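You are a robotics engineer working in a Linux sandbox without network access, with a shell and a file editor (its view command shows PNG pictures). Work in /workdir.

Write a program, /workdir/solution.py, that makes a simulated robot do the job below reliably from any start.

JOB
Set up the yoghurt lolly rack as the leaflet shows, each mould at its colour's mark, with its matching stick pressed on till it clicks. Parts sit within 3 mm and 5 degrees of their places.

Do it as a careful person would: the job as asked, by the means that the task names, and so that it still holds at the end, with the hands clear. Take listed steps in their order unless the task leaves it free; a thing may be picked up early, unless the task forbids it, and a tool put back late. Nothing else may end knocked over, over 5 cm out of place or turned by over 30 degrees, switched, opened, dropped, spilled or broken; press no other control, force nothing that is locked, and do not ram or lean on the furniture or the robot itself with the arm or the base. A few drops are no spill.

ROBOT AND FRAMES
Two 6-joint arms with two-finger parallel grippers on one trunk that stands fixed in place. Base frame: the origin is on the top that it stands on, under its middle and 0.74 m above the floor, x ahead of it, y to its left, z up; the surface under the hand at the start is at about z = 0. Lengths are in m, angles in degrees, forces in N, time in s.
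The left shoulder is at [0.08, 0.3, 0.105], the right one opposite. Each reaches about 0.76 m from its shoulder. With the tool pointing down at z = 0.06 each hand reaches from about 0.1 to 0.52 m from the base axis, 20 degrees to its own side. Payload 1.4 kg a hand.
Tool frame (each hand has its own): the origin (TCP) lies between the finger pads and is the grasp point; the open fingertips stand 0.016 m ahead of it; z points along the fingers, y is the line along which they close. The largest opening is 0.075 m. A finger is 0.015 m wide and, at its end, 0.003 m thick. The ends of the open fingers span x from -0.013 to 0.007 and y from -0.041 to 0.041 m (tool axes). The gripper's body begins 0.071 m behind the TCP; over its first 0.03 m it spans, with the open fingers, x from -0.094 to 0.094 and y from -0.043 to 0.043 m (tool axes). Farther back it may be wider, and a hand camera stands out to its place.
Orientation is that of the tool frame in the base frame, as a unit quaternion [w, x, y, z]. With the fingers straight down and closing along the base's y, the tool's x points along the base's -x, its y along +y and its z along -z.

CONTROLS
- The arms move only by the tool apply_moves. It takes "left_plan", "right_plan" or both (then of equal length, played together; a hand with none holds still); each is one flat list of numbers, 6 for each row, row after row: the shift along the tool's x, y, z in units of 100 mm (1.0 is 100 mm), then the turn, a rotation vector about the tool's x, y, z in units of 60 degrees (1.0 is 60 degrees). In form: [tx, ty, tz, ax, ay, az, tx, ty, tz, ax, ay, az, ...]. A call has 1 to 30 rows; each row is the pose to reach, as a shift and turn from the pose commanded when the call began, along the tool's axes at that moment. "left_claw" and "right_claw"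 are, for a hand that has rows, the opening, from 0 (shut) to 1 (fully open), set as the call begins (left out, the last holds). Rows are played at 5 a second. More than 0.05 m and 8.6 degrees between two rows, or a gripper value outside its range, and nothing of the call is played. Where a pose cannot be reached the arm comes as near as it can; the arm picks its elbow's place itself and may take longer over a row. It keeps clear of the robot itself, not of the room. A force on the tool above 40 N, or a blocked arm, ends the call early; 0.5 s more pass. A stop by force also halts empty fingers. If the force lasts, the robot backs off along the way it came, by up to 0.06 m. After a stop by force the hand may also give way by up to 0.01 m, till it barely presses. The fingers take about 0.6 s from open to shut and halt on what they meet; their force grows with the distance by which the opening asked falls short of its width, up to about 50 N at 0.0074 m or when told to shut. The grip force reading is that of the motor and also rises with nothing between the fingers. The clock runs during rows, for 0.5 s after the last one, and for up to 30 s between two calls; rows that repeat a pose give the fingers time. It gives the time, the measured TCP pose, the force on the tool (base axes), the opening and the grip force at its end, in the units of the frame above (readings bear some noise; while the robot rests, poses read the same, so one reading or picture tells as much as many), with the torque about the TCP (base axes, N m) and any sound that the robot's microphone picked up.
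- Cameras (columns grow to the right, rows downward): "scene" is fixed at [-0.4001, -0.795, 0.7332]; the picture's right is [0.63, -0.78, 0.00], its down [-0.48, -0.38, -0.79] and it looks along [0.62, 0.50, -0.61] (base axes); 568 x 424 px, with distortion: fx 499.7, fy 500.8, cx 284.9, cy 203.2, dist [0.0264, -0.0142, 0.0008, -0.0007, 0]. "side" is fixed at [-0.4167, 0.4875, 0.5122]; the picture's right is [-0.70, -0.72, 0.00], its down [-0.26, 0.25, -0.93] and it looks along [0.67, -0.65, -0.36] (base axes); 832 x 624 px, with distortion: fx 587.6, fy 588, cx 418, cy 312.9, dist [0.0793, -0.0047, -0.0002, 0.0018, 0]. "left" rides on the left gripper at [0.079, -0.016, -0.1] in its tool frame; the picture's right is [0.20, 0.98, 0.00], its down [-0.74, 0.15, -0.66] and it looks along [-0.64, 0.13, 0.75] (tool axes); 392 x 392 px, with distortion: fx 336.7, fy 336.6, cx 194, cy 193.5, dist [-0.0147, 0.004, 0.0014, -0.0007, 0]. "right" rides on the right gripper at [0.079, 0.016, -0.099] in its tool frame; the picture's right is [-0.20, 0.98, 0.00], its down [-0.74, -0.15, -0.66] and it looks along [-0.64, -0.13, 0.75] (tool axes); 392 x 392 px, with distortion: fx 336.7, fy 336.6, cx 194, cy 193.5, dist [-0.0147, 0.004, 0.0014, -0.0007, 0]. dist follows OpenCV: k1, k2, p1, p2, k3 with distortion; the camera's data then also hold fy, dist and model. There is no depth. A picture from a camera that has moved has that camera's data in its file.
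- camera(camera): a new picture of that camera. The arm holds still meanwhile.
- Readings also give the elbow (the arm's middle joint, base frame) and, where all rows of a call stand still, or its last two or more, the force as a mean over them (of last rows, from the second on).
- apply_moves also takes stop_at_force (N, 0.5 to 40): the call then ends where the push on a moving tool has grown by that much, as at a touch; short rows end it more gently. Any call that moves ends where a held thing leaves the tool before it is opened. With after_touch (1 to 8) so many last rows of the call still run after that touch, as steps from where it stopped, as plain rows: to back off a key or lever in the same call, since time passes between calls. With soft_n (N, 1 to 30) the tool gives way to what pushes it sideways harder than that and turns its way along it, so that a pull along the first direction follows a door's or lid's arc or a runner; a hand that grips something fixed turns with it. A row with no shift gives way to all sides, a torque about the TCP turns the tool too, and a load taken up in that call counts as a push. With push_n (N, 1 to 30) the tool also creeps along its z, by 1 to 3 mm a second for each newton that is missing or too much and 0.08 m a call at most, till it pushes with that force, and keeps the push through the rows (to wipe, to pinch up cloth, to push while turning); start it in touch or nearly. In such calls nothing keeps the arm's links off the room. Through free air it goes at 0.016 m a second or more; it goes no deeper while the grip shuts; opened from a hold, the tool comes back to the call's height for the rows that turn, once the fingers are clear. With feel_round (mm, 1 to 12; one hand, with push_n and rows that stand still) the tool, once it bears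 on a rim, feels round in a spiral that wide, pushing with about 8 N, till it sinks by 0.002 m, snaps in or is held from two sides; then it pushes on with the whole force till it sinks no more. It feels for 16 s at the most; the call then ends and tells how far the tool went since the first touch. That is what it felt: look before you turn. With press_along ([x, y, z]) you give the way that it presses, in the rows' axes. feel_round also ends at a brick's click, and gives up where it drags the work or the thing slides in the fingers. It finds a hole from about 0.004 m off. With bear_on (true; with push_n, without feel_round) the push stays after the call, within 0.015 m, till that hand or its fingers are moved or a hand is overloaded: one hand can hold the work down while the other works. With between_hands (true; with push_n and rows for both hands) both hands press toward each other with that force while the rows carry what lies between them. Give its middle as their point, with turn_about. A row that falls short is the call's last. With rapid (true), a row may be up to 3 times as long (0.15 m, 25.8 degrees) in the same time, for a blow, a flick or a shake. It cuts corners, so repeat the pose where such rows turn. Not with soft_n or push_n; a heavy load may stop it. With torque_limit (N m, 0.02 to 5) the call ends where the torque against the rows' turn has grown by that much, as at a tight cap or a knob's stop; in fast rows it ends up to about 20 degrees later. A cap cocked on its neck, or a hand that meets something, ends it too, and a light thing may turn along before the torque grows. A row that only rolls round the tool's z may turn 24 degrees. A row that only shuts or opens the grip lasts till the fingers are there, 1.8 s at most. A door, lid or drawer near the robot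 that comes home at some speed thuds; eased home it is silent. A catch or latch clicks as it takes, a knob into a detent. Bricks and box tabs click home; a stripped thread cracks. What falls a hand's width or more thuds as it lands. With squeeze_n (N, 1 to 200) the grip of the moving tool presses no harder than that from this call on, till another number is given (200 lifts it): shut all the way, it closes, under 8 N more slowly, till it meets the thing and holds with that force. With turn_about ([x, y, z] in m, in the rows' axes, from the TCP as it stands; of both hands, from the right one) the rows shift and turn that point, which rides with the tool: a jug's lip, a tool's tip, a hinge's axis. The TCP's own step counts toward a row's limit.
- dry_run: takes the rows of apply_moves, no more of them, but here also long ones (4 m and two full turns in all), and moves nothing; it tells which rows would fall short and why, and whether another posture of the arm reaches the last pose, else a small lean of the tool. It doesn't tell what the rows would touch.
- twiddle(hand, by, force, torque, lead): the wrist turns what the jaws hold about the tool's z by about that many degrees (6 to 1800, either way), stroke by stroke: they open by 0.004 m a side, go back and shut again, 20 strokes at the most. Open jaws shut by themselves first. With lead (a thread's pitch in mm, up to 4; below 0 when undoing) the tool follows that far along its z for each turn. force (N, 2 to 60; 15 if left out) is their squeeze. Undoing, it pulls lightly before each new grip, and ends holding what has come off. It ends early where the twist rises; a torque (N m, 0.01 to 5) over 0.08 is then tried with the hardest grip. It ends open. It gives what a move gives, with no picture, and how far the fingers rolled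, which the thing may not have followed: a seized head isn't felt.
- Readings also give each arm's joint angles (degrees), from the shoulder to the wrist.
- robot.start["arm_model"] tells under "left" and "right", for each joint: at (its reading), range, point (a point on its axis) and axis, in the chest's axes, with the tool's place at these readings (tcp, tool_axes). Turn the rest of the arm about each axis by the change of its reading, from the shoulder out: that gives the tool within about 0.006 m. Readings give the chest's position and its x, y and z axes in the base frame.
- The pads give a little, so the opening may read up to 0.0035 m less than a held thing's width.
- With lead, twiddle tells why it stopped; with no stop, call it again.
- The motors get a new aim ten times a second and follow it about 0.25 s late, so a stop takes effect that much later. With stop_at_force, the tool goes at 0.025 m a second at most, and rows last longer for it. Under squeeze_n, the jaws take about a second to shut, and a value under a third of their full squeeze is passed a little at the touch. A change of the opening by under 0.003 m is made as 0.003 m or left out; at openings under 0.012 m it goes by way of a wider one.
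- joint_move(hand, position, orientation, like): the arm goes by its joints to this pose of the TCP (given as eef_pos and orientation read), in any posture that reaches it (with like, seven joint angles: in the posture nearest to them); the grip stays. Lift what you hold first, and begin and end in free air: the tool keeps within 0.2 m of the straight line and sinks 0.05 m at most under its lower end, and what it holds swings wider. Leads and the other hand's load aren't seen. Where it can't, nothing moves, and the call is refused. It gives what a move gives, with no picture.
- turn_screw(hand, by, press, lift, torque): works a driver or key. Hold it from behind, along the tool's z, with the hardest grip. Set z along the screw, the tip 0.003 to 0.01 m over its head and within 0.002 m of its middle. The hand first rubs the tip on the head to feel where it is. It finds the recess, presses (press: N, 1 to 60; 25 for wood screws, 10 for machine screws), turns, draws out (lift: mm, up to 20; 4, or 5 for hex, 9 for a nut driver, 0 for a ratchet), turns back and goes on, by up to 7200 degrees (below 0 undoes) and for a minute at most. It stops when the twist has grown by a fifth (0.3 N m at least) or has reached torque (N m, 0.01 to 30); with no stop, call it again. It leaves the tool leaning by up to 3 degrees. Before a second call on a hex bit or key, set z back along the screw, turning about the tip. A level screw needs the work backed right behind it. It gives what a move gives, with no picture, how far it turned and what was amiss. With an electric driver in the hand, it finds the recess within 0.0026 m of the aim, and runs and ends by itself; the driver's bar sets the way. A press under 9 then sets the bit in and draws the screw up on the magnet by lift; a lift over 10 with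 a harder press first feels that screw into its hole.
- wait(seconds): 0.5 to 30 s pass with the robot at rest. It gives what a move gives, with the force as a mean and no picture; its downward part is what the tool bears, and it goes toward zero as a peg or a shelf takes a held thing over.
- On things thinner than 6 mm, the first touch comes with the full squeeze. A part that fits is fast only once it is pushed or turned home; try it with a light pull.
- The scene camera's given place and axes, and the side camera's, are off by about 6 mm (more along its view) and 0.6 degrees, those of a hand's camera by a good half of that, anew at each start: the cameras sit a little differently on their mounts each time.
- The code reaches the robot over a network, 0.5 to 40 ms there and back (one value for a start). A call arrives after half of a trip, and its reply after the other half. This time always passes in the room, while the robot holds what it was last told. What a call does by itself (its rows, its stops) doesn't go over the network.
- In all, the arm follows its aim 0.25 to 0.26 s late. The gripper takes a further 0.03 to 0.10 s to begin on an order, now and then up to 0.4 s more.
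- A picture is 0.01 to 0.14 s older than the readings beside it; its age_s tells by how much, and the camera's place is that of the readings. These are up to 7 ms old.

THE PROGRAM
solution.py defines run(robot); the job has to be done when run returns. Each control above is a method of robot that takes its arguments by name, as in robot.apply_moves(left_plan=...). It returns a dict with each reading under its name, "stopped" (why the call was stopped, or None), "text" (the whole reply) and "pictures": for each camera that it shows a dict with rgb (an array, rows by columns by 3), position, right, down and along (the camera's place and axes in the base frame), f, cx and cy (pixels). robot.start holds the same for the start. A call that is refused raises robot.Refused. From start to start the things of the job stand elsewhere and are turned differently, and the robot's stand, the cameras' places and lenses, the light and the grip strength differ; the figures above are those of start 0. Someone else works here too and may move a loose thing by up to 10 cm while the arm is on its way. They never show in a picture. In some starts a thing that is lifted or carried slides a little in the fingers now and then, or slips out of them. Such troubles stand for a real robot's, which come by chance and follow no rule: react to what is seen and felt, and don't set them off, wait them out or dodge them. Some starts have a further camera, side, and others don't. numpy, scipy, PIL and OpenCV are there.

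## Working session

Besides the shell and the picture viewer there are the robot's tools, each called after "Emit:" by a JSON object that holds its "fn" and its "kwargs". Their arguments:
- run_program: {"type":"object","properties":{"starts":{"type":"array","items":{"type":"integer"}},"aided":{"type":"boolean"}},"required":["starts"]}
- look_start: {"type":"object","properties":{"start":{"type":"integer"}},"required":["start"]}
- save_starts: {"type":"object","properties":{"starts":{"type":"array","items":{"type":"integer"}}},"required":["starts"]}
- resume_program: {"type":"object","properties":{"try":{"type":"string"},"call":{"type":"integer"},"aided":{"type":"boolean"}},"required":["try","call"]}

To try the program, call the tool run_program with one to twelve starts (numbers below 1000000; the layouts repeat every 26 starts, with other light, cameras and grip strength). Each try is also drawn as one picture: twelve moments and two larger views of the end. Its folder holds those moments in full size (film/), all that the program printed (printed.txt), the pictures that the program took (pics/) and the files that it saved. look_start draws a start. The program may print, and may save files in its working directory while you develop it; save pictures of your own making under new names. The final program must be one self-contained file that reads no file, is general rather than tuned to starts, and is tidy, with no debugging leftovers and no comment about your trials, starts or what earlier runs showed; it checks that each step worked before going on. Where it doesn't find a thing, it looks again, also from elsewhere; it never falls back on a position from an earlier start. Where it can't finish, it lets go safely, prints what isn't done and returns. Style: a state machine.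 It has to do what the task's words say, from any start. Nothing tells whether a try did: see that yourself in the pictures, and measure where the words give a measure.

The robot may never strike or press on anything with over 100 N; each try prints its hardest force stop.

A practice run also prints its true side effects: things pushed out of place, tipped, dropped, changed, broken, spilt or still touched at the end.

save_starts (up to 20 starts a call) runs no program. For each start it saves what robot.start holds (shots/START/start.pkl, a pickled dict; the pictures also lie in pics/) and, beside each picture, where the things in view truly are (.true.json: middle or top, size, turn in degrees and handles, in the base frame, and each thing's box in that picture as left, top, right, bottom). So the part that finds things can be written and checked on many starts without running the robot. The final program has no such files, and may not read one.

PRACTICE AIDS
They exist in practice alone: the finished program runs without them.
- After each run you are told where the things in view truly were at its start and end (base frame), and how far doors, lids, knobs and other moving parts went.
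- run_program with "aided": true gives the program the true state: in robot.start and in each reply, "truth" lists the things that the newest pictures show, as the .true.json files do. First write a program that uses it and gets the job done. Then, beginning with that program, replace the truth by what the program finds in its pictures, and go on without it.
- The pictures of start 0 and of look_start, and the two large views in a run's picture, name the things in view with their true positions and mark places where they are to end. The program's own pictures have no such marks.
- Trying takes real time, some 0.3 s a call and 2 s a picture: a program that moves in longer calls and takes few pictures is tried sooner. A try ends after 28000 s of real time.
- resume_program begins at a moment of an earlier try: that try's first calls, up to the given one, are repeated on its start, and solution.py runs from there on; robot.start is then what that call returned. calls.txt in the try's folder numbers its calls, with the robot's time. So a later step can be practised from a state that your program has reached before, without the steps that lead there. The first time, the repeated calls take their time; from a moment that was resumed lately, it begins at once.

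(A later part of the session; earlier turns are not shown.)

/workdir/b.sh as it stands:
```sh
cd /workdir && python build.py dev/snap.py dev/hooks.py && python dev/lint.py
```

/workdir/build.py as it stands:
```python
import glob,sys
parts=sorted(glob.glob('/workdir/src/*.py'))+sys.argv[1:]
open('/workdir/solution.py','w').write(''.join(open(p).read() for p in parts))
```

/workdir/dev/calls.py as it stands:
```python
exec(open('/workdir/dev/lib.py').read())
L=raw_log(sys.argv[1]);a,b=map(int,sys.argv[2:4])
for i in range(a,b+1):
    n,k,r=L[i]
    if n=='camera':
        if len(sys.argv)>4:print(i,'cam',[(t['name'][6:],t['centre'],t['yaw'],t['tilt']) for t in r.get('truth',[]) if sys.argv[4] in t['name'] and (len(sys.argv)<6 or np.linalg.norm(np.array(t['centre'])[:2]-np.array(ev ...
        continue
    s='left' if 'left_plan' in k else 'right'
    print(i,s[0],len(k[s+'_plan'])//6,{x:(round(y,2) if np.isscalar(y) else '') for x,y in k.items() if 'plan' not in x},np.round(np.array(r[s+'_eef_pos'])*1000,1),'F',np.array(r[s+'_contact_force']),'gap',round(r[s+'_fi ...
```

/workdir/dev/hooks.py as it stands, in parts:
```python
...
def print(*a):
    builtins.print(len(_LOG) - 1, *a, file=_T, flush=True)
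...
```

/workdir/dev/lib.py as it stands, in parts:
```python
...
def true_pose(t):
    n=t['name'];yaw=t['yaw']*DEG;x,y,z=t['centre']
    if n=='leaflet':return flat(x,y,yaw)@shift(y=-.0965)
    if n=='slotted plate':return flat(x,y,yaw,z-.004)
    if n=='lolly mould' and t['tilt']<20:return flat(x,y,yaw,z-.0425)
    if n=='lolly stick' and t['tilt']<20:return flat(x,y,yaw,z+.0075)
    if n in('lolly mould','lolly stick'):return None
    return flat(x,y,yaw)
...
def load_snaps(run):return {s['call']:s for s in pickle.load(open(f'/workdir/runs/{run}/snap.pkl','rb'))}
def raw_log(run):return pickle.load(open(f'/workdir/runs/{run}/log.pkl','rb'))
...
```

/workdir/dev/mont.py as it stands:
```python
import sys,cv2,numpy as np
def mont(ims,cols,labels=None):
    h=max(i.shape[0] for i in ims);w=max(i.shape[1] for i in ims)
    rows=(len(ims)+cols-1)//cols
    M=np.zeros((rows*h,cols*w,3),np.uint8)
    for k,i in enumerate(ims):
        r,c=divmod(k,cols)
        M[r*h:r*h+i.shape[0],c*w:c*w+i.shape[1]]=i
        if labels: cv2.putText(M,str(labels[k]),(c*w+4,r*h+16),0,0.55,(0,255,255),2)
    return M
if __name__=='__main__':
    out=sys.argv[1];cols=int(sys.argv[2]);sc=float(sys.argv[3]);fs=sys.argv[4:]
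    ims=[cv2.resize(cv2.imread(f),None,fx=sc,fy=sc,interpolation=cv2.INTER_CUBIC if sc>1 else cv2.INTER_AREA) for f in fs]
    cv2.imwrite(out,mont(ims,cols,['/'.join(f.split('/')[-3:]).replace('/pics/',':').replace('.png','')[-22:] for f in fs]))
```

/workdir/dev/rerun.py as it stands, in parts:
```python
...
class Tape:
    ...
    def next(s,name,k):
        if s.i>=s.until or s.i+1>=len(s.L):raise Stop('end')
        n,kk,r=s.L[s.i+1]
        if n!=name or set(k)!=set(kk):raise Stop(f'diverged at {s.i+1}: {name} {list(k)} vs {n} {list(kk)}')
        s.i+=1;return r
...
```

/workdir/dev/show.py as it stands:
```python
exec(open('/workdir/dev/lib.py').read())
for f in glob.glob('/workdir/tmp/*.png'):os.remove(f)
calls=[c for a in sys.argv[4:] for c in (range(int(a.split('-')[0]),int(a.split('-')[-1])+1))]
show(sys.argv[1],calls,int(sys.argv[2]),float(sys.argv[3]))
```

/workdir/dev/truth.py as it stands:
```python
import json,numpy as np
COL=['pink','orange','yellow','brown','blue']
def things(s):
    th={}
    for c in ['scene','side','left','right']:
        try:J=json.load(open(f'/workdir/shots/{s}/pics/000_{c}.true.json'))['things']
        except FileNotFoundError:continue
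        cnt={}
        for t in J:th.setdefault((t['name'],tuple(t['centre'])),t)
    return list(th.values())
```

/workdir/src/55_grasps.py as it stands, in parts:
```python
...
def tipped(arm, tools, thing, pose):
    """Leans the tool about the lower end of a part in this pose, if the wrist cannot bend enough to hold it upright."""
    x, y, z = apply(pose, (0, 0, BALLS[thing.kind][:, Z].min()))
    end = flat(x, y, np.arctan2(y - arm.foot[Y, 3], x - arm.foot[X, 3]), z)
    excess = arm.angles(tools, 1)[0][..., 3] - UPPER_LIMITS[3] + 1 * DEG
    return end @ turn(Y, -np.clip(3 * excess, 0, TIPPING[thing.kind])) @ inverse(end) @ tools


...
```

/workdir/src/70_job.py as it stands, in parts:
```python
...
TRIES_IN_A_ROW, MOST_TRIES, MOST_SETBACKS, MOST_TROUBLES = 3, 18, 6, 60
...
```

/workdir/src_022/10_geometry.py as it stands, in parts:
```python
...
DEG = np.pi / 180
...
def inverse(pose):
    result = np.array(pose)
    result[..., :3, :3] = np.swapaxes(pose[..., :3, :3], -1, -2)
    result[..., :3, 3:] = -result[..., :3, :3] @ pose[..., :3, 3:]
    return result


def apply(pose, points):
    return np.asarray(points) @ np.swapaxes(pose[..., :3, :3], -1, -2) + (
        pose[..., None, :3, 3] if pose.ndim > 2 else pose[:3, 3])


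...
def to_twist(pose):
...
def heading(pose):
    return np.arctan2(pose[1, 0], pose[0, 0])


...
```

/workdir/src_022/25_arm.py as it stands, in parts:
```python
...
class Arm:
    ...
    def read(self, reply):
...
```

```bash
cd /workdir && cat > dev/ins.py <<'E'
exec(open('/workdir/dev/lib.py').read())
def rel(run,calls,name):
    L=raw_log(run);S=load_snaps(run);plate=None
    for i,(n,k,r) in enumerate(L):
        T=r.get('truth') or []
        plate=next((t for t in T if t['name']=='slotted plate'),plate)
        if i in calls and i in S:
            s=S[i]['things'];e=inverse(s['plate']['pose'])@s[name]['pose'];c=apply(e,(0,0,.0425 if 'mould' in name else -.008))
            P=true_pose(plate);cand=[(apply(inverse(P),t['centre']),t) for t in T if t['name']=='lolly '+name.split()[1]]
            if not cand:continue
            flip=np.sign(P[:3,0]@s['plate']['pose'][:3,0])
            p,t=min(cand,key=lambda o:np.linalg.norm(o[0]*[flip,flip,1]-c))
            F=[f for f in S[i]['fits'] if f['name'] in(name,'plate')]
            print(i,'est',(c*1000).round(1),'axis',(e[:2,2]/DEG).round(1),'yaw %.1f'%((heading(e)/DEG+90)%180-90),'| true',(p*[flip,flip,1]*1000).round(1),'tilt',t['tilt'],'yaw %.1f'%((t['yaw']-plate['yaw']+90)%180-90),[(f['name'][:5],int(f['count']),round(f['share'],2)) for f in F])
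if __name__=='__main__':rel(sys.argv[1],range(int(sys.argv[2]),int(sys.argv[3])+1),sys.argv[4])
E
python dev/ins.py 022_start39 181 206 'brown mould'; python dev/ins.py 022_start89 184 205 'brown mould'; python dev/calls.py 022_start89 186 204 | cut -c1-130; python - <<'E'
exec(open('/workdir/dev/lib.py').read())
L=raw_log('022_start39');print(L[190][2]['text'][:700])
E
python dev/show.py 022_start39 3 1.15 185 191 205
```

```text
181 est [-254.1   17.9  140.1] axis [ 2.9 -7.3] yaw 57.0 | true [-254.9   15.4  140. ] tilt 8 yaw 57.0 [('brown', 141, np.float64(0.74)), ('plate', 42, np.float64(0.9))]
183 est [ 65.    4.  107.5] axis [-4.3 -6.4] yaw -0.0 | true [ 62.2   3.9 108. ] tilt 8 yaw 0.0 [('brown', 135, np.float64(0.82)), ('plate', 37, np.float64(0.68))]
185 est [64.3  1.8 58.1] axis [-0.2 -0.7] yaw 0.3 | true [62.9  1.8 59. ] tilt 1 yaw 0.0 [('brown', 141, np.float64(0.75)), ('plate', 50, np.float64(0.72))]
191 est [64.2 -0.4 45.1] axis [0.1 0.6] yaw 0.2 | true [61.5 -1.  47. ] tilt 2 yaw 0.0 [('brown', 122, np.float64(0.75)), ('plate', 56, np.float64(0.77))]
195 est [ 70.9  10.2 148.2] axis [-10.2 -13.1] yaw -1.0 | true [ 67.   10.4 148. ] tilt 16 yaw 0.0 [('brown', 146, np.float64(0.66)), ('plate', 66, np.float64(0.77))]
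197 est [ 69.3   6.4 109.5] axis [-5.1 -6. ] yaw -0.2 | true [ 65.7   6.1 112. ] tilt 8 yaw 0.0 [('brown', 136, np.float64(0.88)), ('plate', 37, np.float64(0.65))]
199 est [64.2 -0.4 57. ] axis [ 0.5 -0.1] yaw -0.1 | true [59.4  1.  60. ] tilt 2 yaw 0.0 [('brown', 138, np.float64(0.75)), ('plate', 53, np.float64(0.62))]
205 est [65.9  0.2 42.6] axis [ 0.3 -0.1] yaw 0.5 | true [61.5  0.4 46. ] tilt 2 yaw 1.0 [('brown', 117, np.float64(0.8)), ('plate', 50, np.float64(0.72))]
184 est [-248.9   35.6  137.2] axis [ 5.2 -5.7] yaw -8.0 | true [-246.5   33.8  136. ] tilt 8 yaw -8.0 [('brown', 143, np.float64(0.96))]
187 est [ 71.3   4.2 109.1] axis [-5.7 -5.7] yaw -1.2 | true [ 64.2   4.4 112. ] tilt 7 yaw 0.0 [('brown', 130, np.float64(0.69)), ('plate', 46, np.float64(0.67))]
189 est [65.2  0.  58.4] axis [-0.  -0.2] yaw -0.1 | true [59.5  0.2 62. ] tilt 4 yaw 1.0 [('brown', 133, np.float64(0.64)), ('plate', 58, np.float64(0.53))]
192 est [66.7 -0.5 44.8] axis [-0.9  0.1] yaw 0.1 | true [57.7 -1.1 51. ] tilt 8 yaw 1.0 [('brown', 113, np.float64(0.69)), ('plate', 56, np.float64(0.52))]
196 est [ 70.5   9.5 149.8] axis [ -7.6 -13.3] yaw 0.6 | true [ 61.7   8.1 154. ] tilt 15 yaw 2.0 [('brown', 134, np.float64(0.65)), ('plate', 77, np.float64(0.74))]
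198 est [ 66.4   5.3 109.5] axis [-4.3 -6.6] yaw 0.2 | true [ 58.    5.6 114. ] tilt 9 yaw 1.0 [('brown', 128, np.float64(0.62)), ('plate', 44, np.float64(0.59))]
200 est [64.9  1.1 56.6] axis [ 0.3 -0. ] yaw -0.2 | true [56.9  1.6 63. ] tilt 7 yaw -1.0 [('brown', 137, np.float64(0.69)), ('plate', 41, np.float64(0.49))]
204 est [59.8 -0.7 46.4] axis [11.2 -0.6] yaw -2.6 | true [55.9 -0.1 50. ] tilt 17 yaw 0.0 [('brown', 112, np.float64(0.83)), ('plate', 48, np.float64(0.54))]
186 r 7 {} [ 294.1 -324.6  198.5] F [-0.7  0.  -2.5] gap 25.9  
188 r 4 {} [ 292.3 -322.8  148.5] F [ 0.1  0.2 -0.7] gap 25.9  
190 r 2 {} [ 292.6 -321.3  148.1] F [-0.4 -0.5 -1.3] gap 25.9  
191 r 7 {'stop_at_force': 10} [ 292.7 -323.   135.2] F [-1.5  1.2 -0.6] gap 25.9 stopped in row 3  
193 r 2 {'squeeze_n': 20, 'right_claw': 0.0} [ 292.9 -322.1  134.8] F [-1.  -0.3 -1.1] gap 25.9  
194 r 3 {} [ 292.5 -321.8  148.2] F [-0.1  0.3 -1.1] gap 25.9  
195 r 6 {} [ 292.8 -322.2  237.4] F [0.4 0.6 0.3] gap 25.9  
197 r 4 {} [ 292.7 -319.9  198.6] F [ 0.3 -0.4 -0.3] gap 25.9  
199 r 4 {} [ 293.5 -320.6  146.9] F [-0.2  0.4  0.4] gap 25.9  
201 r 2 {} [ 292.5 -320.7  147.8] F [0.4 0.4 0.3] gap 25.9  
202 r 2 {} [ 292.2 -320.   147.9] F [0.4 0.2 0.8] gap 25.9  
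203 r 7 {'stop_at_force': 10} [ 294.8 -325.5  129.5] F [-0.6 -0.1 -0.2] gap 25.9 stopped in row 4  
time_s: 286.6
left_eef_pos: [0.2015, 0.3644, 0.2062]
left_orientation: [0.334, -0.203, 0.917, 0.072]
left_contact_force: [-0.6, 0.6, 0.7]
left_ft_torque: [0.0, -0.01, -0.01]
left_finger_gap: 0.0751
left_grasp_force: 0.1
left_joint angles: [-24.6, -48.1, 0.0, 118.9, 69.2, 90.0, 0.4]
left_elbow: [-0.1009, 0.2261, 0.2811]
right_eef_pos: [0.4263, -0.2511, 0.1367]
right_orientation: [0.075, 0.396, 0.915, -0.014]
right_contact_force: [-1.2, -0.4, -1.2]
right_ft_torque: [0.02, 0.0, -0.01]
right_finger_gap: 0.0262
right_grasp_force: 16.2
right_joint angles: [4.8, 21.6, 0.0, 75.3, 76.4, 95.5, 51.3]
right_elbow: [0.1771, -0.2899, 0.3508]
right joints allow a turn about the tool's z of: [60.0, -180.0]
```

View /workdir/tmp/a.png

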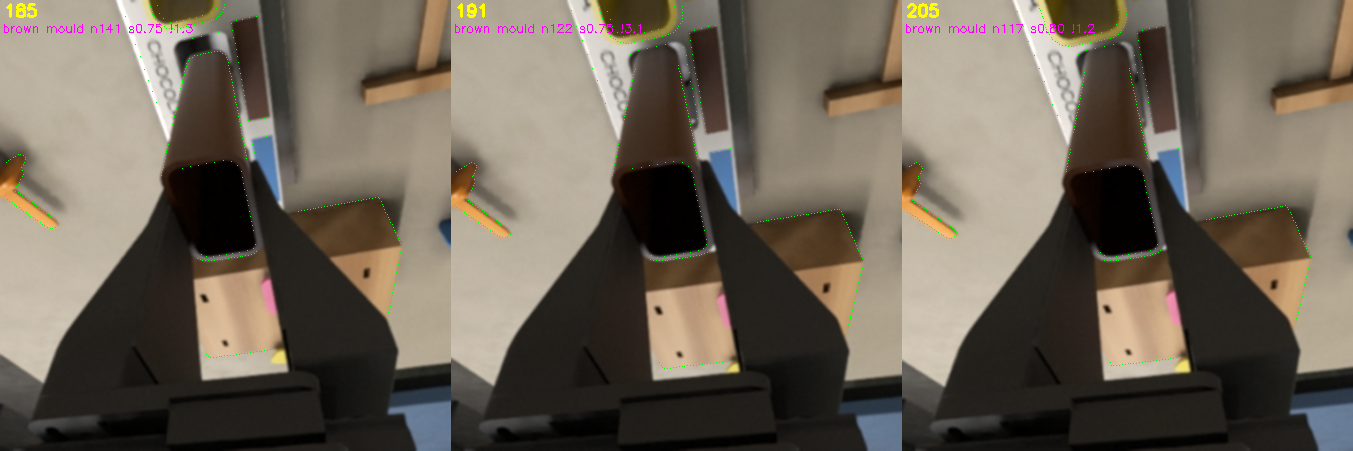

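```bash
cd /workdir && cat > dev/ins2.py <<'E'
exec(open('/workdir/dev/lib.py').read())
def f(run,a,b,name):
    L=raw_log(run);S=load_snaps(run);g0=None
    for i in range(a,b+1):
        if i not in S or name not in S[i]['things']:continue
        s=S[i]['things'];th=s[name];T=L[i][2].get('truth') or []
        c=apply(th['pose'],(0,0,.0425));t=min([t for t in T if t['name']=='lolly mould'],key=lambda t:np.linalg.norm(c-t['centre']),default=None)
        pl=next((t for t in T if t['name']=='slotted plate'),None);R=s['plate']['pose'][:3,:3].T
        if th['held'] and g0 is None:g0=th['grip']
        print(i,'grip',th['held'] and (to_twist(inverse(g0)@th['grip'])*U).round(1),'mould err',t and (R@(c-t['centre'])*1000).round(1),'plate err',pl and (R@(apply(s['plate']['pose'],(0,0,.004))-pl['centre'])*1000).round(1),[(f['name'][:5],int(f['count']),round(float(f['share']),2),round(float(f['surprise']),1)) for f in S[i]['fits'] if f['name'] in(name,'plate')])
f('022_start39',140,169,'yellow mould');f('022_start39',170,209,'brown mould');f('022_start89',174,208,'brown mould')
E
python dev/ins2.py;python dev/show.py 022_start89 3 1.15 184 187 189
```

```text
140 grip False mould err [-5.8 -7.5 -0.5] plate err [ -2.8 -10.1   0.2] [('yello', 187, 0.99, 0.7)]
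146 grip [0. 0. 0. 0. 0. 0.] mould err [-4.2 -6.6  0.5] plate err [ -2.8 -10.1   0.2] [('yello', 130, 0.94, 1.0)]
148 grip [ 0.1 -0.1 -0.   0.1  0.1  0. ] mould err [-3.1 -9.8  0.1] plate err [ -2.7 -10.    0.2] [('yello', 119, 0.87, 0.9), ('plate', 77, 0.79, 1.1)]
150 grip [ 0.3 -0.1 -0.   0.1  0.5  0.1] mould err [ -2.8 -10.3  -0.2] plate err [ -2.3 -10.2   0.2] [('yello', 114, 0.7, 1.8), ('plate', 62, 0.76, 1.6)]
155 grip [ 0.4 -0.1  0.   0.1  0.5  0.1] mould err [ -2.4 -10.3   0.3] plate err [ -2.5 -10.1   0.2] [('yello', 59, 0.84, 0.6), ('plate', 46, 0.93, 1.3)]
164 grip [ 0.3 -0.   0.  -0.1  0.5  0.2] mould err [-2.1 -9.7 -0.4] plate err [-3.2 -9.5  0.2] [('yello', 55, 0.82, 0.5), ('plate', 45, 1.0, 1.4)]
167 grip False mould err [-3.9 -9.2 -1.6] plate err [-2.9 -9.7  0.2] [('plate', 51, 0.71, 1.7), ('yello', 106, 0.77, 0.8)]
169 grip False mould err [-3.5 -9.2 -1.9] plate err [-3.1 -9.7  0. ] [('plate', 65, 0.89, 1.5), ('yello', 75, 1.0, 1.2)]
172 grip False mould err [-3.6 -7.2 -0.6] plate err [ -3.2 -10.1  -0. ] [('plate', 49, 0.98, 2.1), ('brown', 144, 0.92, 2.0)]
174 grip False mould err [-3.8 -6.9 -0.6] plate err [-3.4 -9.9  0.1] [('plate', 25, 0.72, 2.9), ('brown', 204, 0.88, 1.6)]
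181 grip [ 0.  0.  0. -0.  0.  0.] mould err [-2.4 -5.4  0.1] plate err [-3.3 -9.9  0.1] [('brown', 141, 0.74, 1.4), ('plate', 42, 0.9, 1.4)]
183 grip [-0.   0.1  0.  -0.2 -0.1  0.1] mould err [ -0.4 -10.9  -0.3] plate err [-3.3 -9.9  0.1] [('brown', 135, 0.82, 1.1), ('plate', 37, 0.68, 1.8)]
185 grip [-0.2  0.1 -0.  -0.3 -0.3  0.2] mould err [ -2.  -10.7  -0.8] plate err [-3.3 -9.9  0. ] [('brown', 141, 0.75, 1.3), ('plate', 50, 0.72, 1.8)]
191 grip [-0.5  0.3  0.1 -0.4 -1.   0.2] mould err [ -0.  -10.7  -1.7] plate err [ -2.6 -10.7   0.1] [('brown', 122, 0.75, 3.1), ('plate', 56, 0.77, 3.1)]
195 grip [-0.5  0.4  0.1 -0.7 -1.   0.2] mould err [  1.3 -11.8   0.4] plate err [ -2.6 -10.7   0.1] [('brown', 146, 0.66, 1.4), ('plate', 66, 0.77, 1.0)]
197 grip [-1.4  0.6  0.1  0.5 -2.4 -0.9] mould err [  1.  -11.3  -2.4] plate err [ -2.6 -10.7   0.1] [('brown', 136, 0.88, 2.6), ('plate', 37, 0.65, 1.3)]
199 grip [-1.2  0.7  0.   0.4 -2.1 -0.8] mould err [  2.1 -12.8  -2.9] plate err [ -2.6 -10.7   0.1] [('brown', 138, 0.75, 1.7), ('plate', 53, 0.62, 2.1)]
205 grip [-0.7  1.4  0.3  0.2 -1.4 -1. ] mould err [  1.7 -11.5  -3.3] plate err [ -2.7 -10.7   0.1] [('brown', 117, 0.8, 1.2), ('plate', 50, 0.72, 3.6)]
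209 grip [-0.8  1.5  0.3 -0.2 -1.4 -1.1] mould err [  2.7 -11.9  -1.7] plate err [ -2.7 -10.7   0.1] [('brown', 144, 0.74, 1.4), ('plate', 71, 0.79, 1.0)]
176 grip False mould err [-5.3  0.2 -0.6] plate err [-2.8  0.6  0.5] [('brown', 148, 0.89, 2.3)]
178 grip False mould err [-5.3  0.2 -0.6] plate err [-2.8  0.6  0.5] [('brown', 200, 0.89, 0.7)]
184 grip [ 0.  0.  0. -0.  0.  0.] mould err [-5.5  0.3  1.6] plate err [-2.8  0.6  0.5] [('brown', 143, 0.96, 0.7)]
187 grip [-0.6 -1.3 -0.9  4.5 -1.4 -1. ] mould err [ 4.1 -0.  -2.3] plate err [-2.8  0.5  0.4] [('brown', 130, 0.69, 4.0), ('plate', 46, 0.67, 1.0)]
189 grip [-0.4 -1.2 -0.8  4.4 -1.  -1. ] mould err [ 2.8  0.3 -3.1] plate err [-2.7  0.6  0.4] [('brown', 133, 0.64, 1.7), ('plate', 58, 0.53, 1.1)]
192 grip [-0.7 -1.1 -0.7  4.2 -1.7 -1. ] mould err [ 6.2  1.2 -5.8] plate err [-2.7  0.6  0.4] [('brown', 113, 0.69, 2.8), ('plate', 56, 0.52, 4.9)]
196 grip [-1.9  1.   0.5  2.1 -3.5 -0.9] mould err [ 6.   1.4 -3.6] plate err [-2.7  0.6  0.4] [('brown', 134, 0.65, 2.9), ('plate', 77, 0.74, 0.6)]
198 grip [-2.   1.1  0.6  1.8 -3.7 -0.9] mould err [ 5.6 -0.1 -4. ] plate err [-2.7  0.6  0.4] [('brown', 128, 0.62, 1.4), ('plate', 44, 0.59, 0.7)]
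200 grip [-2.   1.1  0.6  1.8 -3.6 -0.8] mould err [ 5.2 -0.  -5.9] plate err [-2.7  0.6  0.4] [('brown', 137, 0.69, 1.4), ('plate', 41, 0.49, 2.1)]
204 grip [ -1.9  14.5  -2.4 -19.3  -3.8   8.3] mould err [ 1.1 -0.  -3.2] plate err [-2.7  0.6  0.4] [('brown', 112, 0.83, 2.0), ('plate', 48, 0.54, 3.8)]
208 grip [ -2.3  14.5  -2.3 -19.3  -4.5   8.3] mould err [ 1.9 -0.2 -2.9] plate err [-2.7  0.6  0.4] [('brown', 141, 0.62, 3.1), ('plate', 21, 0.48, 0.1)]
```

View /workdir/tmp/a.png

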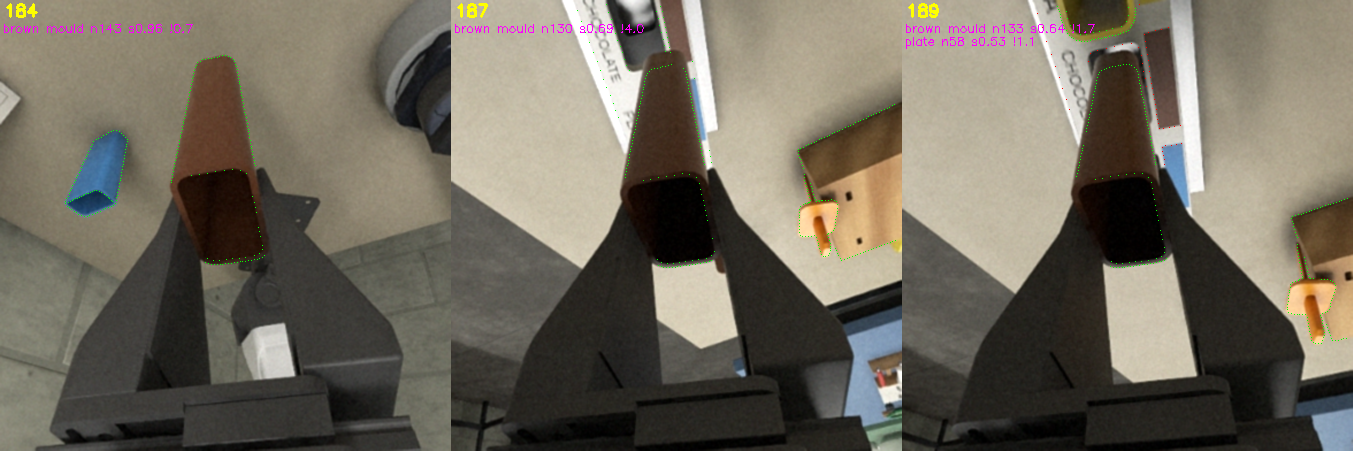

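```bash
cd /workdir && sh b.sh | tail -4 && mkdir -p src_023 && cp src/* src_023/
```

```text
unused local blockers in look_at
unused globals ['SLOT', 'UPRIGHT', '_', '_JOB', 'os']
unused members []
unknown self attrs []
```

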